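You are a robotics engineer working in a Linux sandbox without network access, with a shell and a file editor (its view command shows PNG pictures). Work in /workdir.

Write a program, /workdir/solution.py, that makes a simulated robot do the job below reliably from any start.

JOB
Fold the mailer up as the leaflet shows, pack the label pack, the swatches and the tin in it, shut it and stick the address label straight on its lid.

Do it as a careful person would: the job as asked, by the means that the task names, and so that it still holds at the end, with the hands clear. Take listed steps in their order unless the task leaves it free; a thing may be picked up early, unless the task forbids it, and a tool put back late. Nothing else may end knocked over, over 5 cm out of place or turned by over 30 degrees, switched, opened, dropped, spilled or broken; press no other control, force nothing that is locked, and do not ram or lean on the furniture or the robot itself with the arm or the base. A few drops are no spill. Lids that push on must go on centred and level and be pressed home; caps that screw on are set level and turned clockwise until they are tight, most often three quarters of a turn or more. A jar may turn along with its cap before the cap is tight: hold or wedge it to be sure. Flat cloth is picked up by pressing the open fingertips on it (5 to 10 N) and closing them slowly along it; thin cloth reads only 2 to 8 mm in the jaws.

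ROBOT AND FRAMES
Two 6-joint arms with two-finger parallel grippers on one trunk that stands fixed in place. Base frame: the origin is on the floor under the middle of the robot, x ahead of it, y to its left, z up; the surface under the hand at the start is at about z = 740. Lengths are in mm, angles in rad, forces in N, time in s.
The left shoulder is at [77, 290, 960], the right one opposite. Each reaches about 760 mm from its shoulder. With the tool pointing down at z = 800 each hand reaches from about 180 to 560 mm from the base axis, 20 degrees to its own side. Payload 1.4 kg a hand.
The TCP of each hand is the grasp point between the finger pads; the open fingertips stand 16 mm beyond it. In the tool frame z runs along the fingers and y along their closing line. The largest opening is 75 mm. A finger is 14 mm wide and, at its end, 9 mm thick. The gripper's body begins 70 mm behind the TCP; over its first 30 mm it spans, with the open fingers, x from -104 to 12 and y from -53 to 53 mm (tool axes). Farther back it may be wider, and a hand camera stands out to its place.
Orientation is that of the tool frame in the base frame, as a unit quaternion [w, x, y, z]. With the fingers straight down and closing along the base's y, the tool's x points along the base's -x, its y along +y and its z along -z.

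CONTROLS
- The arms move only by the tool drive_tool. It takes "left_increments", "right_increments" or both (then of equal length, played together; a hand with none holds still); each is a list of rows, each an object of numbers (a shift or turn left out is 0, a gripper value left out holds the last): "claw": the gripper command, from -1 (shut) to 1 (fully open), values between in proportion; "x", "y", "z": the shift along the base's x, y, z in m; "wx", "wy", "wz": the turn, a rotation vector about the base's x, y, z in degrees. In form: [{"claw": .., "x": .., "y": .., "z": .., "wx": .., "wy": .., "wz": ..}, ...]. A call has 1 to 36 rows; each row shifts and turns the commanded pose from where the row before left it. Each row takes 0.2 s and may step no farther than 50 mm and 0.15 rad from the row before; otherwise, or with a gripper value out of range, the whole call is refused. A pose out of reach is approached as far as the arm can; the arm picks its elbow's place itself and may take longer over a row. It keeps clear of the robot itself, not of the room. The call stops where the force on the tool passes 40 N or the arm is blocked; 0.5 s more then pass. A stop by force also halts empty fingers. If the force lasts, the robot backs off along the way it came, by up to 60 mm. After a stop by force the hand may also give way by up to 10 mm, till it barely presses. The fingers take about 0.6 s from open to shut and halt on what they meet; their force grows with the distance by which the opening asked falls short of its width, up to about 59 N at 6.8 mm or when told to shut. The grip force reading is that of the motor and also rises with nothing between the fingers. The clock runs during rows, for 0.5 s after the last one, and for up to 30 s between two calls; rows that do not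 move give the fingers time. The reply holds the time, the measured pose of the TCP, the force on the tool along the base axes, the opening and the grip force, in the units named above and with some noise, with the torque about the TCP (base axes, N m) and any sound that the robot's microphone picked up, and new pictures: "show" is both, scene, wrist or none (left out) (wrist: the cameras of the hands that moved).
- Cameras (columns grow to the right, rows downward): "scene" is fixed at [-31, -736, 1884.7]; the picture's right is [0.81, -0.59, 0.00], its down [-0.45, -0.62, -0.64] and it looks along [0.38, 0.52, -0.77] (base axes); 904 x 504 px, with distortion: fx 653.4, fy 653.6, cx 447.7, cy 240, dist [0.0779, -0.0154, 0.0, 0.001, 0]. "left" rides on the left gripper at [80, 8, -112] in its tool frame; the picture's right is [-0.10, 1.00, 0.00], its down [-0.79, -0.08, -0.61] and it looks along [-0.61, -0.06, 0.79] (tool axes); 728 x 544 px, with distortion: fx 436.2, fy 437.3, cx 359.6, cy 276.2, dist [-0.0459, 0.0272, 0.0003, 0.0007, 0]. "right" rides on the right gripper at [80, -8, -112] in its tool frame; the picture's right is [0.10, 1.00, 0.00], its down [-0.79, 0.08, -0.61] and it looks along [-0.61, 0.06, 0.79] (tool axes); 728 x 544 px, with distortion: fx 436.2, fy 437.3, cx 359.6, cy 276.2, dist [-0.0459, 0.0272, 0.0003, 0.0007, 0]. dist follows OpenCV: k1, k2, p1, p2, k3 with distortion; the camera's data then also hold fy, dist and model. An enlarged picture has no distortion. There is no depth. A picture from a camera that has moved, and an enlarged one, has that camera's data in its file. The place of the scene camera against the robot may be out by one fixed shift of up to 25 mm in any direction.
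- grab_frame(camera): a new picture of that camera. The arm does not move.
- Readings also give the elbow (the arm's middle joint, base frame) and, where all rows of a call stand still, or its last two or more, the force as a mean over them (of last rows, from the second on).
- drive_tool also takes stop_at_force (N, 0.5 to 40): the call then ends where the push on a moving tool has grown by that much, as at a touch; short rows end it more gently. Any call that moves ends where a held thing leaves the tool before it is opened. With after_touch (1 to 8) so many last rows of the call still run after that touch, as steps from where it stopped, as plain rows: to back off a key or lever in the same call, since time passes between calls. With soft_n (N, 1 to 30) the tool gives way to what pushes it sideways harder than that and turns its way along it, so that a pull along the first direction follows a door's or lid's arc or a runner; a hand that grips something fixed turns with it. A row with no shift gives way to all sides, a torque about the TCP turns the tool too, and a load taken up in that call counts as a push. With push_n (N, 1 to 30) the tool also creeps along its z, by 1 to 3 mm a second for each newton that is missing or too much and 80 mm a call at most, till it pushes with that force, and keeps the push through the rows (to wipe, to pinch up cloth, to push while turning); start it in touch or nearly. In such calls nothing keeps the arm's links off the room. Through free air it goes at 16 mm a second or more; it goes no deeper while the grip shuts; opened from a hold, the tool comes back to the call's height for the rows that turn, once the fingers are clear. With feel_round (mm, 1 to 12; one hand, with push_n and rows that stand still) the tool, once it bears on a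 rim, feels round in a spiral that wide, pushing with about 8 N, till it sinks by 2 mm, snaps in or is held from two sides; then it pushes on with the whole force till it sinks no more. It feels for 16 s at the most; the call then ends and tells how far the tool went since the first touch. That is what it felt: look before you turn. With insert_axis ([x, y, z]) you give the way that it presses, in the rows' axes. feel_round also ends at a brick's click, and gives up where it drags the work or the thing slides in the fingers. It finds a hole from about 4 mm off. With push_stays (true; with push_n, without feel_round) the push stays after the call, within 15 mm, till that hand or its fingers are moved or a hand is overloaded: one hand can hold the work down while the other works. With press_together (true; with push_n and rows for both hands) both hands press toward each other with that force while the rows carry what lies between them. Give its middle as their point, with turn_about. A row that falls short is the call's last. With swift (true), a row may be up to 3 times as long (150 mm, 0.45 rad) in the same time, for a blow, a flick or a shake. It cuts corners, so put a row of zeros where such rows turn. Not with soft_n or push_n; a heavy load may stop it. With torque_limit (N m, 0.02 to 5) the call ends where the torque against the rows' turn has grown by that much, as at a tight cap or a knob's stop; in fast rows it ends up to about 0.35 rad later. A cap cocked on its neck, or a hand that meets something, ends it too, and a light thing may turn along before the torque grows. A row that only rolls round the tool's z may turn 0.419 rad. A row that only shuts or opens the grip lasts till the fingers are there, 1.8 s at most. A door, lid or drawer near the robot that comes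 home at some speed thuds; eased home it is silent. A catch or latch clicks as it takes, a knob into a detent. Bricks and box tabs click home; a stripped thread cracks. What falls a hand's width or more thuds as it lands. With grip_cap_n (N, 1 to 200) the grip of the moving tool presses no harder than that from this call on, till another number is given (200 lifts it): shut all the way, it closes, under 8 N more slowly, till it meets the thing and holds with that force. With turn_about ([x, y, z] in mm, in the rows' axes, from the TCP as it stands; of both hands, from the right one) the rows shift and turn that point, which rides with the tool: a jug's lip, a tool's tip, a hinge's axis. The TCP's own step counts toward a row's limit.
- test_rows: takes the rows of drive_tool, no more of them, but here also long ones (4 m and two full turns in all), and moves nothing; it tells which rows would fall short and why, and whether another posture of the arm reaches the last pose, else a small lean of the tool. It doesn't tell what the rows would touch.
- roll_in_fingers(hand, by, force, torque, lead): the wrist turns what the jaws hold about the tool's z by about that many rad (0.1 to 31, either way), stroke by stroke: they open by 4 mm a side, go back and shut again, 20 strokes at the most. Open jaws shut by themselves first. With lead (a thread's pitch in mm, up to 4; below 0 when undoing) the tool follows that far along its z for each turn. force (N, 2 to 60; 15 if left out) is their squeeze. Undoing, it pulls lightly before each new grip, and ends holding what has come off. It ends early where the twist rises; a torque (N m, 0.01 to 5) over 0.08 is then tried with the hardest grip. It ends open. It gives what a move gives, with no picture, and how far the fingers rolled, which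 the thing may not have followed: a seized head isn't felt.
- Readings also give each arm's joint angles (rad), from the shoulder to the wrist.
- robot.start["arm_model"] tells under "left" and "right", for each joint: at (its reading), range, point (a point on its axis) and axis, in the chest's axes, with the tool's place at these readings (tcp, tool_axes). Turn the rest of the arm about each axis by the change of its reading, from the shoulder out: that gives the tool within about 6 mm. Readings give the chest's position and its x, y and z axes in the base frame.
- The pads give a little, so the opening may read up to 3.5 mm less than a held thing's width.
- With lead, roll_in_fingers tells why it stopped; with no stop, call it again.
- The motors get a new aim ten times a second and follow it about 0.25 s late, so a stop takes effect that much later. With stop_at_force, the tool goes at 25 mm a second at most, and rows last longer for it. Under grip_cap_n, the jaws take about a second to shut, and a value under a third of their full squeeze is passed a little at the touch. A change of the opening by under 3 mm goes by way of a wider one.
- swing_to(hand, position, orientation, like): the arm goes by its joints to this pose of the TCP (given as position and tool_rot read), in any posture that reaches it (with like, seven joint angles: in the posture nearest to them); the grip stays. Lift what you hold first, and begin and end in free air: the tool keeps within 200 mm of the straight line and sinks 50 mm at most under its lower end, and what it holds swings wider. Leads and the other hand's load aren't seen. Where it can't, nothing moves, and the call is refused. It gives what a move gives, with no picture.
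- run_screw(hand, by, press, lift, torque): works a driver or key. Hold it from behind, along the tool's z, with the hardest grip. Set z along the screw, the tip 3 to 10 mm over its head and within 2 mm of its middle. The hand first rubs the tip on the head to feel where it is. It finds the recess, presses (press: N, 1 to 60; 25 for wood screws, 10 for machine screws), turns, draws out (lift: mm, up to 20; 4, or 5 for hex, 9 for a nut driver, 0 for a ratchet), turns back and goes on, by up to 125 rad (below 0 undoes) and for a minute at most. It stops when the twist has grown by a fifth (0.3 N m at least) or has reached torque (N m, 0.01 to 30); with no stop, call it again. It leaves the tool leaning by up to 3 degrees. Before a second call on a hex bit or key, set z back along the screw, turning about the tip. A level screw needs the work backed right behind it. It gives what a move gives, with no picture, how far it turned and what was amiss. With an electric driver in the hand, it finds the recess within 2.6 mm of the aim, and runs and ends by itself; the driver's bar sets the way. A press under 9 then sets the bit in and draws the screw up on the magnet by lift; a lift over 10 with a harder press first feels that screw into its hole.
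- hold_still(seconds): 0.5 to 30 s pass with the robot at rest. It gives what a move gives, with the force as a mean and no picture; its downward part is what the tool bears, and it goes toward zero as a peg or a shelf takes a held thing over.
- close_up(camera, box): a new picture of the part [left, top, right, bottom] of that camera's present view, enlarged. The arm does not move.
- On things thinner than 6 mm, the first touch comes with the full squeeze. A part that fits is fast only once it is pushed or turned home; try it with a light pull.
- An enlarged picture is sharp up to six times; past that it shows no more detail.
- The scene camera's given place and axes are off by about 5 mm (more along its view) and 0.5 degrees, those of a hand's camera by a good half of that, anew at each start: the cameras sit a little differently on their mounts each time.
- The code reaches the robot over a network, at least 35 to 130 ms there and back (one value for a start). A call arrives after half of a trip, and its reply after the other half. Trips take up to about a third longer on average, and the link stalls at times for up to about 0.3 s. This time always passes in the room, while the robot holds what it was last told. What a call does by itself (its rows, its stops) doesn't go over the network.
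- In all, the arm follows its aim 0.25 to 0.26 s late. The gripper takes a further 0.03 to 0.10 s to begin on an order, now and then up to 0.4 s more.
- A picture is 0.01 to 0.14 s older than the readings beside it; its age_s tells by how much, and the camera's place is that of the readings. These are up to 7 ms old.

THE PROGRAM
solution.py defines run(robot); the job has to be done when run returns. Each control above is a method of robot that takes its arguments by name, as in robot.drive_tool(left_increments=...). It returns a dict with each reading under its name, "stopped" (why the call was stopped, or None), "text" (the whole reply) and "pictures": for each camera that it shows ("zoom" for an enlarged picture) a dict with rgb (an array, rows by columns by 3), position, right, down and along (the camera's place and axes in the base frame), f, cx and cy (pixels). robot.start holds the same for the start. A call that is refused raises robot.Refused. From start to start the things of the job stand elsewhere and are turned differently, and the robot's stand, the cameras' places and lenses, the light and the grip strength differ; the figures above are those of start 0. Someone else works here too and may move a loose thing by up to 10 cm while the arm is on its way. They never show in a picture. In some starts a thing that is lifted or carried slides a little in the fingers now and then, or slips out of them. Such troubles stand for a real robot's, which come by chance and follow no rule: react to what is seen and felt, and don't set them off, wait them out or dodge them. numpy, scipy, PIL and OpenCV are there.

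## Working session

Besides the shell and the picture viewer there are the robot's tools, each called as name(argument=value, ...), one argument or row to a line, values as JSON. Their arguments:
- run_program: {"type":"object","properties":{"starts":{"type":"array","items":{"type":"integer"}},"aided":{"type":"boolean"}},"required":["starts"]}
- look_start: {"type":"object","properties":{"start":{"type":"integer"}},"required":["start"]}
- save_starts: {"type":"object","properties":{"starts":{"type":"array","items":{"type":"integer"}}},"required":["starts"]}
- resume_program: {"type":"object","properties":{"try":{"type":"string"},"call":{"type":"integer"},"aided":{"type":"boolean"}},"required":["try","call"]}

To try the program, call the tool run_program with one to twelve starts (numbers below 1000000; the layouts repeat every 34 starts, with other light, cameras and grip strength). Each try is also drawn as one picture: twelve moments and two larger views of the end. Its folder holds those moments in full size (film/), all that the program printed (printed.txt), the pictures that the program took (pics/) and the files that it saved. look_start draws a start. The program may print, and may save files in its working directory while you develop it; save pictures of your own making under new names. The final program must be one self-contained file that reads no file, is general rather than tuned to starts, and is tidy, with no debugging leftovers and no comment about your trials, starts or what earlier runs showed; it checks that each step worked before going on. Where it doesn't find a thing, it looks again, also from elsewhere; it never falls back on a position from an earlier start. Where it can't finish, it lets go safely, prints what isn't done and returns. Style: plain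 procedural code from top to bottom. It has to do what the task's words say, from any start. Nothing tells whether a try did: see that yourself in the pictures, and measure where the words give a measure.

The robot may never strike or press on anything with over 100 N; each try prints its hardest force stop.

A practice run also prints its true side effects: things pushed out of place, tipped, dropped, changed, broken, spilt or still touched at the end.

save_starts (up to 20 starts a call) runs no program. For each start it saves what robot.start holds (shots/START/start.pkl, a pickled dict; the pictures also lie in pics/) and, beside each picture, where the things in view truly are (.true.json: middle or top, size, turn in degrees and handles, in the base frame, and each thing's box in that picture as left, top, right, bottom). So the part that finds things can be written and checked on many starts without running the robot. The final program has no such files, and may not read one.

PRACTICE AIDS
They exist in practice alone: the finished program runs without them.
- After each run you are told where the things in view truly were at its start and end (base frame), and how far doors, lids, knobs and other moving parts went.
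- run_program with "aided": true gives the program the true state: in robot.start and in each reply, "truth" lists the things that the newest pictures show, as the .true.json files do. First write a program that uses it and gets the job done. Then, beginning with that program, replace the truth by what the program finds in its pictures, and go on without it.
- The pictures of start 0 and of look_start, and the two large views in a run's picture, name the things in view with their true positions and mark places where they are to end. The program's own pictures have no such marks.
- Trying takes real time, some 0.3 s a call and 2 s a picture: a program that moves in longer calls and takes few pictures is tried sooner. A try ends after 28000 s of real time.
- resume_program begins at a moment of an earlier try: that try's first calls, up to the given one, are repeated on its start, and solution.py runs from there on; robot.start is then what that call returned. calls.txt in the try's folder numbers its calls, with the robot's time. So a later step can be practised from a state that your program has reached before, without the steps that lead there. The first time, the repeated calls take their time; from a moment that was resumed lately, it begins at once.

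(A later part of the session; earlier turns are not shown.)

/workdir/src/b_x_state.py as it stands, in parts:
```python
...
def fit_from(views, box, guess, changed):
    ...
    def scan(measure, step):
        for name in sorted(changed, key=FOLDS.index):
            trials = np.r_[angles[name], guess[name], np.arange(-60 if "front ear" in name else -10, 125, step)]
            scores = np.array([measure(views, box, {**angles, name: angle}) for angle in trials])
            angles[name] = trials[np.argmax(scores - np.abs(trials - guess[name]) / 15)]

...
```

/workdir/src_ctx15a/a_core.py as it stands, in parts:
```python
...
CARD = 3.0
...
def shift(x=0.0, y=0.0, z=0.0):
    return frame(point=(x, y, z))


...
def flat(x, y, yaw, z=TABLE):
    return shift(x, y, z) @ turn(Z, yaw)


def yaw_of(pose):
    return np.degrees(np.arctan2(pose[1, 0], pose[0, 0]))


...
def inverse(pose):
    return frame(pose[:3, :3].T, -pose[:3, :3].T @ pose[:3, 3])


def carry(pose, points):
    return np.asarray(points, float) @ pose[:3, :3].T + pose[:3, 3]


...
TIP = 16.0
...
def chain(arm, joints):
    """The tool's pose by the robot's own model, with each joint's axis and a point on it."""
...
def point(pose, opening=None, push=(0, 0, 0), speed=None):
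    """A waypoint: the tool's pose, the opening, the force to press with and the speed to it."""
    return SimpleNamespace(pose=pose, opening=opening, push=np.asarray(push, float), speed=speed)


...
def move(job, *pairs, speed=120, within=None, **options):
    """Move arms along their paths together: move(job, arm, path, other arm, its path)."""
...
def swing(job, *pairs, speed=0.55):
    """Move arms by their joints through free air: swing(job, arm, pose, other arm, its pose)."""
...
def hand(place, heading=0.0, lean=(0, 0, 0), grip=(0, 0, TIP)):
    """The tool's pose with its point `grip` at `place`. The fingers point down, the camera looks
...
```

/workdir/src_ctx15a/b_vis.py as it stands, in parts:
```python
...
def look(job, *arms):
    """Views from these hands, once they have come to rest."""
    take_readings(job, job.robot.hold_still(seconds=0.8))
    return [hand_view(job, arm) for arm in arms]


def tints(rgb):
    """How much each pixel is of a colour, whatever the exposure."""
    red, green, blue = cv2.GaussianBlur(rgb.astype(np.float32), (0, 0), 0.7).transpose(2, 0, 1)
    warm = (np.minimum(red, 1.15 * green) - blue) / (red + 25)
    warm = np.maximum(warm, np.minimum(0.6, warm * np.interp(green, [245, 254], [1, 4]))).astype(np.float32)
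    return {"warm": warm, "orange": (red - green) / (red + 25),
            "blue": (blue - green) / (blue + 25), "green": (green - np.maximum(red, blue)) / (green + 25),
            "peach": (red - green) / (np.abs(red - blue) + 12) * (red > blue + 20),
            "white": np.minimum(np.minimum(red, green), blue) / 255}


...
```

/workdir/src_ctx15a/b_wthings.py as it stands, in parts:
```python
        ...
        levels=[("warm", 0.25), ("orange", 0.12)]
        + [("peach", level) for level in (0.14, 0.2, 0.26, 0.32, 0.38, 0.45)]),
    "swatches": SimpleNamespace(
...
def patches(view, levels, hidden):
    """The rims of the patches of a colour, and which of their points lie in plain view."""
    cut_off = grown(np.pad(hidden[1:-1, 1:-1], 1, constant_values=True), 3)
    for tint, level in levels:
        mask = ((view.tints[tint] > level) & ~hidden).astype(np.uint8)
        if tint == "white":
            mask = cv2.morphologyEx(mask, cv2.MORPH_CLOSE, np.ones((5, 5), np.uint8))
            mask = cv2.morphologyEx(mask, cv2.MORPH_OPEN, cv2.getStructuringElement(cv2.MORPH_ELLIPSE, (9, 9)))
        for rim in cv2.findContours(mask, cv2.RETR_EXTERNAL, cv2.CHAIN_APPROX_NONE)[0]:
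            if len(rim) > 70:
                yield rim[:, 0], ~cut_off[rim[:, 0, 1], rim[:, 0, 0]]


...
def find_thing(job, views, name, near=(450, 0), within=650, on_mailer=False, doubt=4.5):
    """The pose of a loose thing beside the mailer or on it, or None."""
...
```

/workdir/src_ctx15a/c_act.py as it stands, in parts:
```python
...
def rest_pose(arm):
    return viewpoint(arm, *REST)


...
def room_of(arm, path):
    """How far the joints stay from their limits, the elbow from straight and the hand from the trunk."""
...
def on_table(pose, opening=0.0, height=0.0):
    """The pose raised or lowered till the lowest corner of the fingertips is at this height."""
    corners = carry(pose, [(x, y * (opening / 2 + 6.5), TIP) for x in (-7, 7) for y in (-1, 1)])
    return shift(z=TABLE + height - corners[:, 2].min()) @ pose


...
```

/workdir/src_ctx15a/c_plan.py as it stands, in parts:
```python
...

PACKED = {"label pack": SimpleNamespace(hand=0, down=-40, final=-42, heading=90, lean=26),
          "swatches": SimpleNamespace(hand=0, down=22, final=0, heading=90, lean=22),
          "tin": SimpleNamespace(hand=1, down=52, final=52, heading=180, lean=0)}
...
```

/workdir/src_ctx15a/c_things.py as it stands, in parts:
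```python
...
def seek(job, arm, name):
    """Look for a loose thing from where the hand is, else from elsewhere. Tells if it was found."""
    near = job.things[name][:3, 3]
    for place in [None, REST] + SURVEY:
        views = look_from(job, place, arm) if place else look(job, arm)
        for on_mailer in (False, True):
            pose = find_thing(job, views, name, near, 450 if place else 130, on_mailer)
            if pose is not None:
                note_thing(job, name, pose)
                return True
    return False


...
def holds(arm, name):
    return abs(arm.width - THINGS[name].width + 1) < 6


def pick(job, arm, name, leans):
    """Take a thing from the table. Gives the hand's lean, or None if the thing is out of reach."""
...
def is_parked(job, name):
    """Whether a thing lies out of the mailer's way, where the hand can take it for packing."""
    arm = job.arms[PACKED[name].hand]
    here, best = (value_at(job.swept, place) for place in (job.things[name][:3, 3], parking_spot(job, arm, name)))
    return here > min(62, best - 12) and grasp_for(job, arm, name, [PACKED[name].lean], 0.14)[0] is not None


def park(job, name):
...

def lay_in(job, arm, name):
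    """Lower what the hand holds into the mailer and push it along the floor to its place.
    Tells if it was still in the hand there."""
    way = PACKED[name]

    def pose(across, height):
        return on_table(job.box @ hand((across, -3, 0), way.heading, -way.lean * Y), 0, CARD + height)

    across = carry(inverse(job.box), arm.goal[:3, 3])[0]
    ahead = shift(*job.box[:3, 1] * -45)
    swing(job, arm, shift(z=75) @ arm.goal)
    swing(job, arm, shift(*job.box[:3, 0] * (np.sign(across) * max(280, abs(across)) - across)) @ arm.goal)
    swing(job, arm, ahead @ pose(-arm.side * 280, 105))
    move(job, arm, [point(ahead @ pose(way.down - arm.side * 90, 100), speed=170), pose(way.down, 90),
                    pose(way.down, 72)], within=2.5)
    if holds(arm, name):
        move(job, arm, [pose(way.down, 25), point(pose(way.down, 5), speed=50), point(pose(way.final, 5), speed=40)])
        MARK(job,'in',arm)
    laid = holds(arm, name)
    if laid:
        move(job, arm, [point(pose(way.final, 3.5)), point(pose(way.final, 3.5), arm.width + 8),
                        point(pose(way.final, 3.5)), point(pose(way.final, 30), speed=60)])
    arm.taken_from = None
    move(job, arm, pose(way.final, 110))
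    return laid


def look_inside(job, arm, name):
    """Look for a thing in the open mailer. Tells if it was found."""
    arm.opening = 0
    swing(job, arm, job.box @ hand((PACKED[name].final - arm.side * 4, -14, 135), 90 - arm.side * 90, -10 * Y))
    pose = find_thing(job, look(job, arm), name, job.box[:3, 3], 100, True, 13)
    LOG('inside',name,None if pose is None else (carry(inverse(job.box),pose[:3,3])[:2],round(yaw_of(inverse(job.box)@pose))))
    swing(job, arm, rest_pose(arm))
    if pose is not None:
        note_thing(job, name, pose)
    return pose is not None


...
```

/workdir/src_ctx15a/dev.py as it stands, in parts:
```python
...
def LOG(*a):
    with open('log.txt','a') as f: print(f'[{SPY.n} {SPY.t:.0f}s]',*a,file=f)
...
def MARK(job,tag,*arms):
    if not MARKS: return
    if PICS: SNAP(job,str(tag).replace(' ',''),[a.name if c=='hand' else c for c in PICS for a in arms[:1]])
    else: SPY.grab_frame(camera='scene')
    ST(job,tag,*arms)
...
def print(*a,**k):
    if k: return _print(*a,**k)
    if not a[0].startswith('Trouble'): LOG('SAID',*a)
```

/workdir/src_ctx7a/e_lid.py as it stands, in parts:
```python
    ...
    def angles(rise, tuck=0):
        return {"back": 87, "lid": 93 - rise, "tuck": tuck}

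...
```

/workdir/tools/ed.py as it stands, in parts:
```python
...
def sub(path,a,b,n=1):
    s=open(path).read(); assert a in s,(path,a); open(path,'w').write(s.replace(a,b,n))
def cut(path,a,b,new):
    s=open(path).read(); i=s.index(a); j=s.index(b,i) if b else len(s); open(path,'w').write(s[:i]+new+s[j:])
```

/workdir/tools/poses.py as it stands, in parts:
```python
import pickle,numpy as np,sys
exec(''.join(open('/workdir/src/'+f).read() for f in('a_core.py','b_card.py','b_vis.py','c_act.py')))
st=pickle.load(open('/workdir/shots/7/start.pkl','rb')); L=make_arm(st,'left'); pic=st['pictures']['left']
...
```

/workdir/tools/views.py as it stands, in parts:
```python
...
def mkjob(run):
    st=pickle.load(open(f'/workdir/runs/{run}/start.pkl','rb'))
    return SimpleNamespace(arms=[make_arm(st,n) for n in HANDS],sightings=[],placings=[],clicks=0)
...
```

```bash
cd /workdir; export OMP_NUM_THREADS=1 OPENBLAS_NUM_THREADS=1; time python3 -W ignore tools/regress.py "'lid' in e and e['lid']>65" '09[56]*' "def TWEAK(c): c.e['tuck']=95"; python3 - <<'E'
import pickle,numpy as np
R=pickle.load(open('/workdir/v/regress.pkl','rb'))
np.set_printoptions(precision=0,suppress=True,linewidth=200)
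d=np.array([(T['lid']+T.get('back',86),o['lid']+o['back'],a['lid']+a['back'],a['tuck']) for _,a,T,o in R if 'lid' in T])
print(d[np.argsort(d[:,0])].T)
E
```

```text
095_start76 709 sh0.87 lid 87:95>95 tuck 90:81>81 be+ 90:55>55
095_start76 721 sh0.91 lid 87:96>87 tuck 91:77>120
095_start76 789 sh0.79 lid 96:96>96 tuck 90:78>80 be+ 90:55>55 i+ 101:93>93
095_start76 814 sh0.81 lid 93:94>94 tuck 92:81>81 t- 78:85>85 be+ 90:55>55 i+ 101:93>93
095_start76 826 sh0.82 lid 93:94>94 tuck 92:81>81 t- 78:85>85 be+ 90:55>55 i+ 101:93>93
095_start81 622 sh0.81 front 89:80>80 lid 97:99>99 tuck 82:76>75
095_start81 727 sh0.84 lid 98:99>99 tuck 81:75>75 i- 102:95>95
095_start81 739 sh0.84 lid 98:100>100 tuck 81:75>75 i- 102:95>95
095_start82 569 sh0.75 front 90:81>81 lid 99:100>99 tuck 80:76>75
096_start41 758 sh0.85 lid 95:96>96 tuck 85:80>80 i+ 102:95>95
096_start41 783 sh0.84 lid nan:95>95 tuck 86:82>82 i+ 103:95>95
096_start41 795 sh0.84 lid nan:95>95 tuck 86:81>82 i+ 103:95>95
096_start52 609 sh0.75 front 89:81>81 lid 95:96>96 tuck 95:90>92
096_start52 673 sh0.81 lid nan:95>96 tuck 96:90>86 t- 77:84>84
096_start52 698 sh0.78 lid nan:93>94 tuck 94:90>82 t- 76:85>85 i- 104:97>97 t+ 77:84>84 i+ 103:95>95
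096_start52 710 sh0.80 lid nan:93>94 tuck 94:90>82 t- 76:85>85 i- 104:96>96 t+ 77:84>84 i+ 103:96>96
096_start55 617 sh0.88 lid 82:97>82 tuck 98:78>85
096_start55 706 sh0.84 lid 75:96>75 tuck 98:79>117
096_start55 718 sh0.86 lid 75:94>76 tuck 98:79>117
096_start57 597 sh0.89 lid 88:94>94 tuck 90:81>81
096_start57 689 sh0.80 lid 92:94>94 tuck 95:86>82 t- 77:83>83 i- 103:96>96
096_start57 701 sh0.81 lid 92:93>93 tuck 95:87>83 t- 77:83>83 i- 103:96>96
096_start58 612 sh0.87 front 89:97>97 lid 93:94>94 tuck 86:79>74 i- 100:94>94
096_start58 666 sh0.79 lid 98:100>100 tuck 84:74>74 i- 103:94>94
096_start58 691 sh0.78 lid 97:99>99 tuck 83:76>76 i- 104:94>94
096_start58 703 sh0.78 lid 97:98>99 tuck 83:76>76 i- 104:94>94
096_start61 569 sh0.85 lid 87:87>105 tuck nan:82>71
096_start61 589 sh0.87 lid 84:85>85 tuck nan:86>95 i- 102:96>96
096_start61 609 sh0.80 lid 98:99>99 tuck nan:80>76 i- 103:96>96
096_start61 622 sh0.91 lid nan:86>86 tuck 88:80>93 i- 103:96>96
096_start61 680 sh0.80 lid nan:99>99 tuck 87:76>75 t- 74:81>81 i- 105:96>96
096_start61 705 sh0.81 lid 96:97>97 tuck 88:78>78 t- 74:81>81 i- 105:96>96
096_start61 717 sh0.81 lid 96:97>97 tuck 88:79>79 t- 74:81>81 i- 105:96>96
096_start62 692 sh0.83 lid 99:100>100 tuck 80:75>89 i+ 101:94>94
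096_start62 717 sh0.81 lid 99:100>99 tuck 80:75>89 i+ 102:94>94
096_start62 729 sh0.82 lid 99:100>100 tuck 80:75>84 i+ 102:94>94
77 cases
[[156. 161. 163. 165. 168. 170. 172. 173. 173. 174. 174. 175. 177. 177. 177. 177. 178. 178. 179. 179. 179. 179. 179. 179. 181. 181. 181. 182. 182. 182. 182. 182. 182. 182. 182. 182. 182. 182. 182.
  182. 182. 182. 182. 182. 182. 183. 183. 183. 183. 183. 183. 184. 184. 184. 184. 184. 184. 185. 185. 185.]
 [157. 181. 183. 165. 181. 168. 181. 171. 182. 174. 181. 175. 174. 175. 175. 181. 183. 183. 177. 180. 177. 180. 183. 182. 184. 181. 182. 182. 182. 183. 183. 182. 183. 183. 183. 183. 183. 183. 183.
  183. 183. 183. 183. 183. 183. 181. 182. 183. 183. 183. 183. 181. 182. 183. 182. 183. 183. 183. 183. 183.]
 [157. 163. 163. 164. 166. 168. 181. 191. 173. 174. 181. 175. 175. 174. 175. 176. 183. 183. 178. 180. 180. 180. 183. 182. 184. 181. 183. 182. 183. 183. 183. 182. 183. 183. 182. 183. 183. 183. 183.
  183. 183. 183. 182. 183. 183. 181. 182. 182. 183. 183. 183. 181. 182. 183. 182. 183. 183. 183. 183. 182.]
 [ 97. 117. 117.  98.  85.  95.  81.  71. 120.  92.  81. 123.  96. 100.  81.  82.  82.  83.  74.  77.  77.  77.  81.  80.  80.  92.  76.  78.  76.  79.  78.  80.  78.  75.  75.  94.  80.  78.  75.
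   76.  81.  81.  79.  79.  79.  75.  75.  77.  77.  76.  76.  75.  76.  74.  75.  75.  75.  89.  84.  89.]]
real	2m55.016s
user	5m38.695s
sys	0m1.371s
```

```bash
cd /workdir; for s in 41 67 66 52 57 61 62; do echo "## $s"; grep -B6 -A0 -m1 "\] depth" runs/096_start$s/log.txt | grep -E "==>|held  l|stretch|depth" | sed -E 's/ [lr][fb]e.\S+| [lr][OIP].\S+| F[=~]\S+| B[=~]\S+//g; s/l:tip\[[^]]*\] //; s/ +/ /g; s/\[ /[/g' | cut -c1-200; done; cat src/a_core.py | sed -n '/^def move/,/^def swing/p'
```

```text
## 41
[563 981s] ==> (378,1,-90) sh0.81 OFF[3.1 -2.8] 0.5 t0
[571 992s] held err[-0.9 -0.8 -2.2] F[0.5 5. 6.3] w2 r:tip[19.8 111.1 219.9] err[1.8 0.4 -0. ] F[-2.7 2.8 1.2] w0 L=-3 rW=-1 box=[380, -1, 741],-90,t0
[573 994s] stretch err[-0.3 -3.6 -2.2] F[-0.8 0.3 7. ] w3 r:tip[19.8 69.2 221.4] err[1.8 10.9 -1.7] F[-0.1 6.4 -0.3] w0 L=-1 T=21 lW=2 rW=-1 box=[374, 2, 741],-93,t0
[575 995s] stretch err[-0.3 -3.8 -2.2] F[-1.5 0.5 7.1] w3 r:tip[18. 64.2 219.1] err[-0. 13.3 7. ] F[1.8 2. 3.7] w0 T=24 lW=2 rW=-1 box=[374, 2, 741],-93,t0
[577 997s] stretch err[-0.4 -6.9 -2.1] F[-1.4 1.4 7.6] w2 r:tip[21.1 117.1 155. ] err[3.1 35.4 -2.7] F[-1.2 1.5 0.8] w60 L=-2 T=34 lW=1 rW=-1 box=[369, 1, 742],-93,t0
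[578 999s] depth 41.7
## 67
[530 952s] ==> (379,-2,-90) sh0.77 OFF[3.2 -1.4] 0.8 t0
[537 963s] held err[0.8 2.2 -3.2] F[0.5 4.1 7. ] w2 r:tip[17.5 109.4 219.6] err[-0.5 -1.1 -0.3] F[0.1 -1.6 -0.6] w0 L=-2 rW=-1 box=[382, -3, 741],-91,t0
[539 965s] stretch err[1.8 0.2 -3.4] F[-2.1 -1.7 7.2] w3 r:tip[20.2 73.9 223.3] err[2.2 15.7 0.3] F[-1. 7.1 1.2] w0 T=16 lW=2 rW=-1 box=[378, -2, 741],-93,t0
[541 966s] stretch err[1.8 0. -3.4] F[-2.6 -0.2 6.3] w3 r:tip[18. 69.1 221.2] err[0. 18.3 9.1] F[1.8 2.7 4.6] w0 T=19 lW=2 rW=-1 box=[378, -2, 741],-93,t0
[543 968s] stretch err[1.9 -1.9 -3.3] F[0. 0. 3.6] w3 r:tip[24.5 123.9 145.3] err[6.5 42.2 -12.4] F[-0.3 -1.4 0.5] w60 L=-1 T=23 lW=2 rW=-1 box=[375, -3, 742],-93,t0
[544 970s] depth 39.2
## 66
[527 978s] ==> (384,-0,-91) sh0.87 OFF[3.6 -1.7] -0.0 t0
[533 988s] held err[-0. 0.4 -2.7] F[0.7 -0.8 2.7] w2 r:tip[17.7 110.9 220.3] err[-0.3 0.9 0.3] F[0.5 -0.3 -1.5] w0 L=-2 rW=-1 box=[386, 21, 742],-88,t0
[535 989s] stretch err[0.8 0.2 -2.7] F[-0.9 -4.8 6.1] w2 r:tip[20.6 75.8 222.9] err[2.6 18.2 -0.2] F[-2. 8.2 0.1] w0 T=13 lW=2 rW=-1 box=[382, 22, 741],-91,t0
[537 991s] stretch err[0.9 0.1 -2.7] F[-1.8 -5. 4. ] w2 r:tip[19.2 72.7 219.6] err[1.2 22.5 7.5] F[1.1 3.9 3.3] w0 T=14 lW=2 rW=-1 box=[382, 22, 741],-92,t0
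[539 993s] stretch err[0.7 -2.2 -4.1] F[0.2 -0.9 0. ] w2 r:tip[19. 128.1 209.8] err[1. 47. 52.] F[4.9 -0.9 19.8] w60 L=2 T=-1 lW=1 rW=-1 box=[373, 19, 747],-89,t5
[540 994s] depth -35.3
## 52
[530 935s] ==> (380,-2,-90) sh0.87
[536 945s] held err[-1.1 1.3 -3.2] F[0.1 2. 3.1] w2 r:tip[17.4 109.6 219.8] err[-0.6 -1.3 -0.1] F[1.4 -2.5 -1.3] w0 L=-2 rW=-1 box=[390, 1, 742],-89,t0
[538 947s] stretch err[-0.5 -0.3 -3.4] F[-1.8 -1.9 7.9] w2 r:tip[19.1 68.4 224.6] err[1.1 9.9 1.5] F[-1.7 7.9 1.2] w0 T=23 lW=3 rW=-1 box=[385, 4, 741],-93,t0
[540 948s] stretch err[-0.7 -0.3 -3.5] F[-0.7 -0.2 6.2] w2 r:tip[17.2 47.2 211.2] err[-0.8 -3.9 -1. ] F[1.9 0.1 3.3] w0 T=54 lW=3 rW=-1 box=[385, 4, 742],-93,t0
[542 951s] stretch err[-8.5 -0.1 -15.6] F[-0.4 1.7 2.5] w2 r:tip[25.7 83.7 135.7] err[7.7 1.8 -22. ] F[0.9 -4.8 0.7] w60 L=1 T=150 lW=2 rW=-1 box=[386, -1, 746],-89,t4
[543 952s] depth 43.5
## 57
[507 893s] ==> (386,6,-92) sh0.81
[513 902s] held err[-1. 2. -1.8] F[-0.3 0.3 3.1] w2 r:tip[15.6 110.7 220.1] err[-2.4 1.1 -0. ] F[-1. 3.6 1.5] w0 L=-2 T=-2 rW=-1 box=[396, 13, 741],-90,t0
[515 903s] stretch err[0.3 0.7 -1.6] F[-1.5 -3.1 6.7] w2 r:tip[18.6 68.2 220.7] err[0.6 11. -2.4] F[-1.2 8.4 1. ] w0 T=21 lW=3 rW=-1 box=[391, 15, 741],-94,t0
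[517 905s] stretch err[0.4 0.5 -1.6] F[-0.5 -3.7 4. ] w2 r:tip[17.2 57.2 215. ] err[-0.8 7.4 2.9] F[1.4 1.9 2.6] w0 T=34 lW=3 rW=-1 box=[391, 15, 741],-94,t0
[519 907s] stretch err[0.6 1.7 -2.3] F[1.3 1.9 0.1] w2 r:tip[24. 78.6 150.9] err[6. -2.2 -6.9] F[1.5 -6.9 6.6] w60 L=10 T=131 lW=1 rW=-1 box=[382, 13, 754],-92,t11
[520 908s] depth 26.8
## 61
[498 909s] held err[-0.7 1.3 -3.9] F[-0.7 0.5 1.3] w2 r:tip[17.4 109.7 218.5] err[-0.6 -0.3 -1.7] F[-0.3 1.4 -0.9] w0 L=-2 T=1 rW=-1 box=[388, 1, 742],-89,t0
[500 911s] stretch err[0.6 0.4 -3.8] F[-2.5 -3.2 5.1] w2 r:tip[21.7 68.8 220.3] err[3.7 11.2 -2.7] F[-1.4 7.7 0.8] w0 T=24 lW=2 rW=-1 box=[385, 3, 741],-91,t0
[502 912s] stretch err[0.8 0.3 -3.8] F[-1. -2.1 3.1] w2 r:tip[20.4 56.9 214.3] err[2.4 6.7 2.3] F[0.8 0.4 2.7] w0 T=43 lW=2 rW=-1 box=[385, 2, 741],-91,t0
[504 915s] stretch err[1.1 1.6 -4.5] F[0.9 1.7 0.7] w2 r:tip[25.7 81.9 149.7] err[7.7 0.6 -8.1] F[2.6 -8.8 5.8] w60 L=10 T=136 rW=-1 box=[377, -1, 754],-89,t11
[508 920s] depth 23.8
## 62
[519 904s] ==> (382,5,-91) sh0.82 OFF[2.9 -1.2] 0.5 t0
[526 914s] held err[-1.1 -1.2 -2.1] F[-0.5 -1.1 8.3] w2 r:tip[16.3 107.5 220.7] err[-1.7 -1.1 0.3] F[0.1 0.1 0.8] w0 L=-2 rW=-1 box=[389, 7, 741],-91,t0
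[528 916s] stretch err[-0.1 -2.6 -2. ] F[-1.4 -3.8 11. ] w2 r:tip[19.4 66.3 221.2] err[1.4 10.1 -1.8] F[-1.2 7. 0.1] w0 L=-1 T=24 lW=2 rW=-1 box=[384, 10, 741],-94,t0
[530 917s] stretch err[-0.1 -3. -1.9] F[-0.8 -3.8 10.1] w3 r:tip[18. 57.8 216.8] err[0. 8.9 4.8] F[1.4 0.4 2.3] w0 L=-1 T=33 lW=2 rW=-1 box=[383, 10, 741],-94,t0
[532 919s] stretch err[0.3 2.6 -4.1] F[-0.7 1.5 5.7] w2 r:tip[20.7 81.9 155.8] err[2.7 1.6 -2.1] F[1.5 -7.4 6.8] w61 L=9 T=125 lW=1 rW=-1 box=[382, 8, 752],-93,t10
[533 921s] depth 22.5
def move(job, *pairs, speed=120, within=None, **options):
    """Move arms along their paths together: move(job, arm, path, other arm, its path)."""
    arms = pairs[0::2]
    paths = [path if isinstance(path, list) else [path] for path in pairs[1::2]]
    steps = plan_steps(arms, paths, speed)
    send(job, arms, [joint_commands(arm, own) for arm, own in zip(arms, steps)], **options)
    for _ in range(4 if within else 0):
        off = [arm for arm in arms if not arm.push.any() and np.linalg.norm(arm.force) < 7
               and np.linalg.norm(carry(arm.goal, TIP * Z) - carry(arm.pose, TIP * Z)) > within]
        if not off:
            break
        send(job, off, [[(trim(arm), arm.opening)] for arm in off])


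def trim(arm):
    """A command that takes up what the joints still lack."""
    lack = arm.aim - arm.joints
    needed = np.abs(lack) > np.array([0.0012, 0.0012, 0.0015, 0.0025, 0.003, 0.006])
    onward = np.sign(lack) * arm.lag > 0.9
    band = np.where(lack > 0, FRICTION[1], FRICTION[0])
    command = np.where(onward, arm.command + lack, arm.aim + np.sign(lack) * band * 0.8)
    arm.lag = np.where(needed, np.sign(lack), arm.lag)
    arm.aim = solve(arm, arm.goal, arm.aim, arm.lag)[0]
    return np.clip(np.where(needed, command, 0.8 * arm.command + 0.2 * arm.joints), *arm.limits.T)


def swing(job, *pairs, speed=0.55):
```

```bash
cd /workdir; sed -n 1,30p src/d_fold.py; python3 -W ignore tools/rc.py 096_start67 537 543 r;  python3 -W ignore tools/rc.py 096_start67 572 580 r; ./sl 096_start67 565 582 250 's/ [lr][fb]e.\S+| [lr][OIP].\S+| F[=~]\S+| B[=~]\S+//g; s/l:tip\[[^]]*\] //; s/ +/ /g; s/\[ /[/g'; sed -n '/^def strain/,/^def /p;/^def joint_commands/,/^def /p' src/a_core.py
```

```text
# ---------------------------------------------------------------- folding

CREASE = 0.03
OUTER, TOP, INNER = 63.0, 6.8, 60.1


def arm_at(job, side):
    """The arm on that side of the mailer, when its front wall faces the robot."""
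    return job.arms[side > 0]


def direction(out, angle):
    return np.asarray(out, float) * np.cos(np.radians(angle)) + Z * np.sin(np.radians(angle))


def toward_robot(job, along):
    return along * (1 if (job.box[:3, :3] @ along)[0] < 0 else -1)


def placed(job, pose, opening=None, push=(0, 0, 0), speed=None):
    """A waypoint given in the mailer's frame."""
    return point(job.box @ pose, opening, job.box[:3, :3] @ np.asarray(push, float), speed)


def spring(length, angle, rest=0.0):
    """The torque with which a crease of this length resists being folded on from its rest."""
    return CREASE * length * min(angle - rest, 7 + 0.44 * (angle - min(rest, 0)))


def hold_down(job, arm, place, heading, lean, opening=75, force=20):
538 r tip[ 20  74 223] push[ 0 -3 -2] F[-1  7  1] w0.3
540 r tip[ 18  69 221] push[ 0 -3 -4] F[2 3 5] w0.3
542 r tip[ 24 124 145] push[ 0  5 -7] F[ 0 -1  0] w60.0
572 r tip[ 19 108 219] push[0 0 0] F[ 2 -3 -1] w0.0
574 r tip[ 19  64 224] push[ 0 -3 -2] F[-2  7  1] w0.0
576 r tip[ 17  48 215] push[ 0 -3 -4] F[0 1 4] w0.0
578 r tip[ 22  77 147] push[ 0  5 -7] F[ 1 -8  4] w61.0
580 r tip[ 19  66 149] push[ 0  0 -2] F[ 1 -6  0] w21.5
[565 1016s] ==> (382,1,-89) sh0.81
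[573 1028s] held err[-0.4 1.5 -4.4] F[0.4 4.1 6. ] w2 r:tip[18.9 108.5 219.3] err[0.9 -1.4 -0.7] F[2. -3.1 -1.2] w0 L=-2 T=12 rW=-1 box=[385, -3, 741],-89,t0
[575 1030s] stretch err[0.6 0.1 -4.2] F[-0.6 0. 6.1] w2 r:tip[18.9 64.2 223.8] err[0.9 6.6 0.7] F[-2.2 7.2 0.8] w0 L=-1 T=29 lW=2 rW=-1 box=[381, -2, 741],-92,t0
[577 1031s] stretch err[0.7 -0.3 -4.2] F[-1.2 0.6 6.9] w2 r:tip[16.5 48.4 214.7] err[-1.5 -1.8 2.6] F[-0.1 1.2 3.9] w0 T=51 lW=2 rW=-1 box=[381, -2, 741],-92,t0
[579 1033s] stretch err[0.5 -0.3 -4.8] F[0.7 3.2 1.8] w2 r:tip[21.6 77.4 146.5] err[3.6 -3.6 -11.3] F[0.9 -7.8 4.3] w61 L=6 T=137 rW=-1 box=[373, -5, 751],-90,t8
[580 1035s] depth 30.5
[582 1036s] squeezed err[-0.4 -1.2 -4.8] F[-0.3 0.6 4.9] w2 r:tip[18.9 66.7 148.8] err[0.9 -6.4 -0.5] F[1.1 -3.7 1.9] w15 T=157 lW=1 rW=-1 box=[379, -2, 742],-91,t1
def joint_commands(arm, steps):
    """Commands that lead each joint by its friction, and by the torque for the wanted push."""
    commands = []
    for pose, opening, push in steps:
        joints, short = solve(arm, pose, arm.aim, arm.lag)
        if short > 6:
            raise Trouble(f"the {arm.name} hand cannot reach {np.round(pose[:3, 3])}")
        arm.lag = np.clip(arm.lag + (joints - arm.aim) / 0.003, -1, 1)
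        arm.aim = solve(arm, pose, joints, arm.lag)[0]
        arm.resting = arm.resting + 1 if np.allclose(pose, arm.goal) and not push.any() else 0
        arm.goal, arm.opening, arm.push = pose, opening, push
        commands.append((np.clip(arm.aim + lead_of(arm) * (0.3 if arm.resting else 1), *arm.limits.T), opening))
    return commands


def lead_of(arm):
def strain(arm, joints, push):
    """How far the command must lie beyond the joints for the hand to press with this force."""
    pose, axes, points = chain(arm, joints)
    return np.cross(axes, carry(pose, arm.touch) - points) @ push / 1000 / STIFFNESS


def rows_for(arms, stages):
```

```bash
cd /workdir; sed -n '/^STIFFNESS/p;/^FRICTION/,+2p;/^def lead_of/,/^def rows_for/p' src/a_core.py; cat > /tmp/j.py <<'E'
exec(open('/workdir/tools/views.py').read())
np.set_printoptions(precision=3)
def recs(run):
    f=open(f'/workdir/runs/{run}/rec.pkl','rb'); out=[]
    try:
        while 1: out.append(pickle.load(f))
    except EOFError: return out
for run,ns in (('096_start67',(536,538,540,574,576)),('096_start66',(534,536)),('096_start41',(572,574)),('096_start52',(537,539))):
    job=mkjob(run); arm=job.arms[1]
    for n,name,w,aim,joints,lag,push,force,mom,pose in recs(run):
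        if n in ns and name=='right':
            p,axes,points=chain(arm,joints); J=np.cross(axes,carry(p,TIP*Z)-points)
            print(run[-2:],n,'q',joints.round(2),'aim-q',(aim-joints),'lag',lag.round(0),'tipx by joint',(J[:,0]*(aim-joints)).round(1))
print(arm.limits.T)
E
python3 -W ignore /tmp/j.py
```

```text
STIFFNESS = np.array([80, 80, 80, 10, 10, 10.0])
FRICTION = np.array([[5, 26, 17, 22, 15, 18], [5, 22, 16, 22, 15, 18]]) / 1000
SAG = np.array([0, 0.6, 4.0, 4.5, 6.0, 0]) / 1000
ERROR_SPREAD = np.array([0.02, 0.02, 0.025, 0.035, 0.035, 0.06] + [0.008, 0.016, 0.008] + [4.0] * 3
def lead_of(arm):
    return arm.lag * np.where(arm.lag > 0, FRICTION[1], FRICTION[0]) + strain(arm, arm.aim, arm.push)


def strain(arm, joints, push):
    """How far the command must lie beyond the joints for the hand to press with this force."""
    pose, axes, points = chain(arm, joints)
    return np.cross(axes, carry(pose, arm.touch) - points) @ push / 1000 / STIFFNESS


def rows_for(arms, stages):
67 536 q [ 0.49  0.51  1.3   0.8   1.15 -1.06] aim-q [-0.001 -0.001  0.002 -0.006  0.003  0.002] lag [-1.  1. -1.  1. -1. -1.] tipx by joint [ 0.3 -0.  -0.5  1.1  0.3 -0.1]
67 538 q [ 0.51  0.45  1.34  0.89  1.12 -0.99] aim-q [ 0.01  -0.012  0.011  0.036 -0.025  0.01 ] lag [ 1. -1. -0.  1. -1.  1.] tipx by joint [-2.9 -0.  -2.3 -7.4 -2.7 -0.4]
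67 540 q [ 0.5   0.46  1.34  0.9   1.1  -0.99] aim-q [ 0.006  0.01   0.007  0.054 -0.034  0.011] lag [-0.  1. -1.  1. -1.  1.] tipx by joint [ -1.7   0.   -1.3 -11.4  -3.6  -0.5]
67 574 q [ 0.52  0.47  1.3   0.94  1.1  -1.  ] aim-q [ 0.005 -0.01   0.015  0.006 -0.009  0.002] lag [ 1. -1. -0.  1. -1.  1.] tipx by joint [-1.4 -0.  -3.  -1.2 -1.  -0.1]
67 576 q [ 0.52  0.49  1.29  0.99  1.06 -0.99] aim-q [-0.005  0.001  0.01  -0.012 -0.001 -0.001] lag [-0.  1. -1.  1. -1.  1.] tipx by joint [ 1.4 -0.  -2.1  2.6 -0.1  0. ]
66 534 q [ 0.56  0.44  1.34  0.78  1.11 -0.9 ] aim-q [ 0.011 -0.013  0.009  0.044 -0.033  0.014] lag [ 1. -1. -0.  1. -1.  1.] tipx by joint [-3.5 -0.2 -1.6 -8.5 -3.9 -0.6]
66 536 q [ 0.56  0.46  1.33  0.8   1.1  -0.89] aim-q [ 0.005  0.002  0.014  0.056 -0.056  0.011] lag [-1.  1. -1.  1. -1.  1.] tipx by joint [ -1.7   0.   -2.7 -11.   -6.5  -0.5]
41 572 q [ 0.54  0.45  1.34  0.89  1.16 -0.96] aim-q [ 0.006 -0.009  0.002  0.029 -0.024  0.005] lag [ 1. -1. -0.  1. -1.  1.] tipx by joint [-1.6 -0.  -0.5 -6.  -2.6 -0.2]
41 574 q [ 0.53  0.47  1.33  0.92  1.14 -0.95] aim-q [ 0.     0.006  0.011  0.033 -0.037  0.007] lag [-1.  1. -1.  1. -1.  1.] tipx by joint [-0.  -0.  -2.2 -6.8 -4.  -0.3]
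52 537 q [ 0.54  0.43  1.35  0.84  1.13 -1.  ] aim-q [ 0.004 -0.001  0.001  0.03  -0.022  0.005] lag [ 1. -1. -0.  1. -1.  1.] tipx by joint [-1.1 -0.  -0.2 -5.9 -2.5 -0.2]
52 539 q [ 0.54  0.46  1.35  0.9   1.07 -0.97] aim-q [-0.003  0.003 -0.008 -0.002  0.006 -0.006] lag [-1.  1. -1.  1. -1.  1.] tipx by joint [ 0.9 -0.   1.7  0.4  0.7  0.3]
[[-2.583 -1.536  0.035 -1.536  0.035 -2.059]
 [ 3.019  2.059  3.054  1.536  3.107  2.059]]
```

```bash
cd /workdir; cat > /tmp/r.py <<'E'
exec(open('/workdir/tools/views.py').read())
job=mkjob('096_start67'); arm=job.arms[0]
def pose(box,u,v,h,lean,heading=90): return on_table(box@hand((u,v,0),heading,-lean*Y),0,CARD+h)
for lean in (22,26,28,30):
  for down,final in ((-40,-42),(22,0)):
    r=[]
    for x in (370,385,420):
      for y in (-15,15):
        for yaw in (-94,-86):
            box=flat(x,y,yaw); ahead=shift(*box[:3,1]*-45)
            r.append([room_of(arm,[p]) for p in (ahead@pose(box,-280,-3,105,lean),ahead@pose(box,down-90,-3,100,lean),pose(box,down,-3,90,lean),pose(box,down,-3,5,lean),pose(box,final,14,5,lean),pose(box,final,14,30,lean),pose(box,final,-3,110,lean))])
    print(lean,down,np.array(r).min(0).round(2).tolist())
E
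python3 -W ignore /tmp/r.py
```

```text
22 -40 [0.56, 0.6, 0.53, 0.43, 0.54, 0.54, 0.67]
22 22 [0.56, 0.6, 0.53, 0.44, 0.56, 0.56, 0.67]
26 -40 [0.49, 0.54, 0.47, 0.39, 0.5, 0.5, 0.61]
26 22 [0.49, 0.54, 0.47, 0.4, 0.52, 0.52, 0.61]
28 -40 [0.46, 0.51, 0.44, 0.37, 0.48, 0.48, 0.58]
28 22 [0.46, 0.51, 0.44, 0.38, 0.5, 0.5, 0.58]
30 -40 [0.43, 0.48, 0.41, 0.35, 0.47, 0.46, 0.55]
30 22 [0.43, 0.48, 0.41, 0.36, 0.48, 0.48, 0.55]
```

```bash
cd /workdir/src; python3 - <<'E'
exec(open('/workdir/tools/ed.py').read())
cut('c_plan.py','PACKED = {','RIM =','''PACKED = {"label pack": SimpleNamespace(hand=0, down=-40, final=(-42, 14), heading=90, lean=27),
          "swatches": SimpleNamespace(hand=0, down=22, final=(1, 14), heading=90, lean=27),
          "tin": SimpleNamespace(hand=1, down=53, final=(53, 5), heading=180, lean=0)}
''')
cut('c_things.py','def lay_in','ZZZ' if 0 else 'def look_inside','''def lay_in(job, arm, name):
    """Lower what the hand holds into the mailer and push it along the floor to its place, clear of the
    tuck flap's way. Tells if it was still in the hand there."""
    way = PACKED[name]

    def pose(across, back, height):
        return on_table(job.box @ hand((across, back, 0), way.heading, -way.lean * Y), 0, CARD + height)

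    across = carry(inverse(job.box), arm.goal[:3, 3])[0]
    ahead = shift(*job.box[:3, 1] * -45)
    swing(job, arm, shift(z=75) @ arm.goal)
    swing(job, arm, shift(*job.box[:3, 0] * (np.sign(across) * max(280, abs(across)) - across)) @ arm.goal)
    swing(job, arm, ahead @ pose(-arm.side * 280, -3, 105))
    move(job, arm, [point(ahead @ pose(way.down - arm.side * 90, -3, 100), speed=170), pose(way.down, -3, 90),
                    pose(way.down, -3, 72)], within=2.5)
    if holds(arm, name):
        move(job, arm, [pose(way.down, -3, 25), point(pose(way.down, 0, 5), speed=50),
                        point(pose(way.down, way.final[1], 5), speed=40), point(pose(*way.final, 5), speed=40)])
        MARK(job,'in',arm)
    laid = holds(arm, name)
    if laid:
        move(job, arm, [point(pose(*way.final, 3.5)), point(pose(*way.final, 3.5), arm.width + 8),
                        point(pose(*way.final, 3.5)), point(pose(*way.final, 30), speed=60)])
    arm.taken_from = None
    move(job, arm, pose(way.final[0], -3, 110))
    return laid


''')
s=open('c_things.py').read()
s=s[:s.index('def look_inside')]+'''def is_inside(job, arm, name):
    """Look for a thing in the open mailer."""
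    arm.opening, views = 0, []
    for across in (46, -14):
        swing(job, arm, job.box @ hand((-arm.side * across, -14, 135), 90 - arm.side * 90, -10 * Y))
        views += look(job, arm)
    pose = find_thing(job, views, name, job.box[:3, 3], 100, True, 7)
    LOG('inside',name,None if pose is None else (carry(inverse(job.box),pose[:3,3])[:2],round(yaw_of(inverse(job.box)@pose))))
    swing(job, arm, rest_pose(arm))
    return pose is not None and np.all(np.abs(carry(inverse(job.box), pose[:3, 3])[:2]) < (88, 50))


def pack(job, name):
    """Lay a thing in the mailer. If it slips from the hand, see where it has landed."""
    arm = job.arms[PACKED[name].hand]
    if not is_parked(job, name) or pick(job, arm, name, [PACKED[name].lean]) is None:
        park(job, name)
    elif lay_in(job, arm, name) or is_inside(job, arm, name):
        job.packed.append(name)
    else:
        seek(job, arm, name)
'''
open('c_things.py','w').write(s)
sub('c_things.py','''        for on_mailer in (False, True):
''','''        for on_mailer in [False] if job.locked else [False, True]:
''')
sub('b_wthings.py','''        + [("peach", level) for level in (0.14, 0.2, 0.26, 0.32, 0.38, 0.45)]),''','''        + [("pale", level) for level in (-0.44, -0.41, -0.38, -0.35, -0.32, -0.27, -0.22)]),''')
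sub('b_wthings.py','''        for rim in cv2.findContours(mask, cv2.RETR_EXTERNAL, cv2.CHAIN_APPROX_NONE)[0]:
            if len(rim) > 70:''','''        for rim in cv2.findContours(mask, cv2.RETR_LIST, cv2.CHAIN_APPROX_NONE)[0]:
            if len(rim) > 70 and cv2.contourArea(rim, oriented=True) < 0:''')
sub('b_vis.py','''            "peach": (red - green) / (np.abs(red - blue) + 12) * (red > blue + 20),
            "white": np.minimum(np.minimum(red, green), blue) / 255}''','''            "pale": (blue - green) / (red + 25), "white": np.minimum(np.minimum(red, green), blue) / 255}''')
sub('b_x_state.py','''            trials = np.r_[angles[name], guess[name], np.arange(-60 if "front ear" in name else -10, 125, step)]
''','''            limits = -60 if "front ear" in name else -10, 101 if name == "lid" else 125
            trials = np.r_[angles[name], guess[name], np.arange(*limits, step)]
''')
E
python3 -c "
import cv2,numpy as np
m=np.zeros((50,50),np.uint8); m[5:45,5:45]=1; m[10:40,10:40]=0; m[20:30,20:30]=1
print([cv2.contourArea(c,oriented=True) for c in cv2.findContours(m,cv2.RETR_LIST,cv2.CHAIN_APPROX_NONE)[0]])"; sed -n 120,175p dev.py; cat ../dr; cat ../tools/plan.py | head -30
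```

```text
[-81.0, 959.0, -1521.0]
        for a in job.arms: take_over(job,a)
        j=pickle.load(open(os.environ['JOB'],'rb')); job.__dict__.update({k:v for k,v in j.items() if k not in('arms','angles')}); job.D=np.eye(4); job.third=flat(np.clip(job.edge+64,385,405),0,-90); job.swept=distances((job.swept<0)|covered([job.third],rectangle(195,-60,200))); return
    pickle.dump(dict(job.robot.start),open('start.pkl','wb'))
    _survey(job); m=SPY.truth.get('mailer'); job.D=job.box@inverse(flat(*m['centre'][:2],m['yaw'])) if m else np.eye(4)
    LOG('survey',len(job.sightings),'edge',job.edge,'first',job.first[:2,3],round(yaw_of(job.first)),job.bulge,'second',job.second[:2,3],round(yaw_of(job.second)),
        [round(float(np.linalg.norm((TPOSE(job,n)-job.things[n])[:2,3]))) for n in THINGS if n in SPY.truth])
    DUMP(job,'job')
_seek=seek
def seek(job,arm,name):
    global TAG
    TAG='seek '+name; r=True if DRY else _seek(job,arm,name); TAG=''
    if not r: LOG('SEEK FAILED',name)
    return r
_li=look_inside
def look_inside(job,arm,name):
    global TAG
    TAG='inside '+name; r=_li(job,arm,name); TAG=''
    if DRY: job.things[name]=job.box; return True
    if name in SPY.truth: LOG('   truly',carry(inverse(TPOSE(job,'mailer')),TPOSE(job,name,SPY.truth[name]['centre'][2])[:3,3]))
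    return r
_ho=holds
def holds(arm,name): return True if DRY else _ho(arm,name)
_ls=lock_side
def lock_side(job,side): return _ls(job,side) or DRY
SIDEVIEW=False; RESUME=None
def SIDE(job,tag):
    r=job.arms[1]; P=inverse(label_spot(job))@r.pose; f=sorted((carry(P,(0,k*r.width/2,TIP)) for k in (-1,1)),key=lambda p:p[1]+p[2])
    LOG(tag,'under',f[0],'upper',f[1],'F',job.box[:3,:3].T@r.force)
    if SIDEVIEW and not DRY:
        ZOOM(job,tag,r,(20,-25,72),48)
def resumed(robot):
    run,n=RESUME; job=SimpleNamespace(robot=robot,**pickle.load(open(f'/workdir/runs/{run}/job.pkl','rb'))); job.roll=None
    f=open(f'/workdir/runs/{run}/states.pkl','rb')
    try:
        while 1:
            r=pickle.load(f)
            if r[0]<=n: job.box,job.angles=r[3],r[4]
    except EOFError: pass
    job.locked=[1,-1]; job.packed=list(PACKED); take_readings(job,robot.start)
    for a in job.arms: take_over(job,a)
    observe(job,{'lid':job.angles['lid']}); LOG(ANG()); label_lid(job)
_run=run
def run(robot):
    import traceback
    global SPY,MARKS,print
    SPY=Spy(robot); MARKS=not DRY and 'truth' in robot.start
    try: (resumed if RESUME else _run)(SPY)
    except Exception as e:
        LOG('EXC',repr(e)[:200],[(f.name,f.line[:50]) for f in traceback.extract_tb(e.__traceback__)[-3:]])
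        if DRY: raise
    if not DRY: SPY.grab_frame(camera='scene'); LOG('END',ANG())
_print=print
def print(*a,**k):
    if k: return _print(*a,**k)
    if not a[0].startswith('Trouble'): LOG('SAID',*a)
#!/bin/bash
cd /workdir; export OMP_NUM_THREADS=1
for n in "$@"; do (JOB=/workdir/v/job$n.pkl python3 -W ignore tools/dry.py $n 2>&1 | grep -E '!!|EXC|time|rror|Trouble' | sed 's/STAGES.//' | tail -12 > /tmp/dr$n.txt) & done; wait
for n in "$@"; do echo "# $n"; cat /tmp/dr$n.txt; done
exec(open('/workdir/tools/views.py').read())
ims=[]
for run in sys.argv[1:]:
    job=mkjob(run); job.angles={}; job.things={}; V=[mkview(job,r) for r in records(run)[:22]]
    ck=f'/workdir/v/cal_{run}.pkl'
    if os.path.exists(ck):
        job.box,E,job.things=pickle.load(open(ck,'rb'))
        for a,e in zip(job.arms,E): a.error=e
        for v in V: v.camera=camera_of(v)
    else:
        learn_arms(job,V); job.things={n:find_thing(job,V,n) for n in THINGS}; pickle.dump((job.box,[a.error for a in job.arms],job.things),open(ck,'wb'))
    L=job.things['address label']
    if L[:2,1]@(L[:2,3]-job.arms[1].points[0][:2])<0: job.things['address label']=L@turn(Z,180)
    t=time.time(); plan_places(job,V); t=time.time()-t
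    pickle.dump({k:v for k,v in job.__dict__.items() if k not in('robot','arms','sightings')},open(f'/workdir/v/job{run.split("start")[1]}.pkl','wb'))
    im=np.full((*job.swept.shape,3),200,np.uint8); im[job.swept<0]=(240,220,150); im[job.clearance<0]=(90,90,90); im[(job.swept<0)&(job.clearance<0)]=(255,0,0); im[job.edge//STEP]=(0,0,255)
    for P,c in((job.box,(0,0,0)),(job.first,(0,150,0)),(job.second,(200,0,200))): cv2.polylines(im,[plan_cell(carry(P,np.c_[OUTLINE,OUTLINE[:,0]*0]),STEP)],True,c,1)
    o=''
    for n,w in PACKED.items():
        a=job.arms[w.hand]; p=job.things[n][:3,3]; sp=parking_spot(job,a,n); cv2.circle(im,tuple(map(int,plan_cell(p,STEP))),8,(0,0,0),1)
        ok=value_at(job.swept,p)>min(62,value_at(job.swept,sp)-12) and grasp_for(job,a,n,[w.lean])[0] is not None
        if not ok: o+=f' {n[0]}:{value_at(job.swept,p):.0f}->{value_at(job.swept,sp):.0f} lean {grasp_for(job,a,n,(0,15,28,38,45))[1]}'; job.things[n]=flat(*sp[:2],0); cv2.circle(im,tuple(map(int,plan_cell(sp,STEP))),8,(0,120,255),2)
    print(run,f'{t:.1f}s edge',job.edge,'first',job.first[:2,3],round(yaw_of(job.first)),job.bulge,'second',job.second[:2,3],round(yaw_of(job.second)),o)
    im=im[::-1,::-1].copy(); cv2.putText(im,run[9:],(3,15),0,.5,(255,255,255),2); ims.append(im)
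sheet(ims,min(len(ims),3),(450,289))
```

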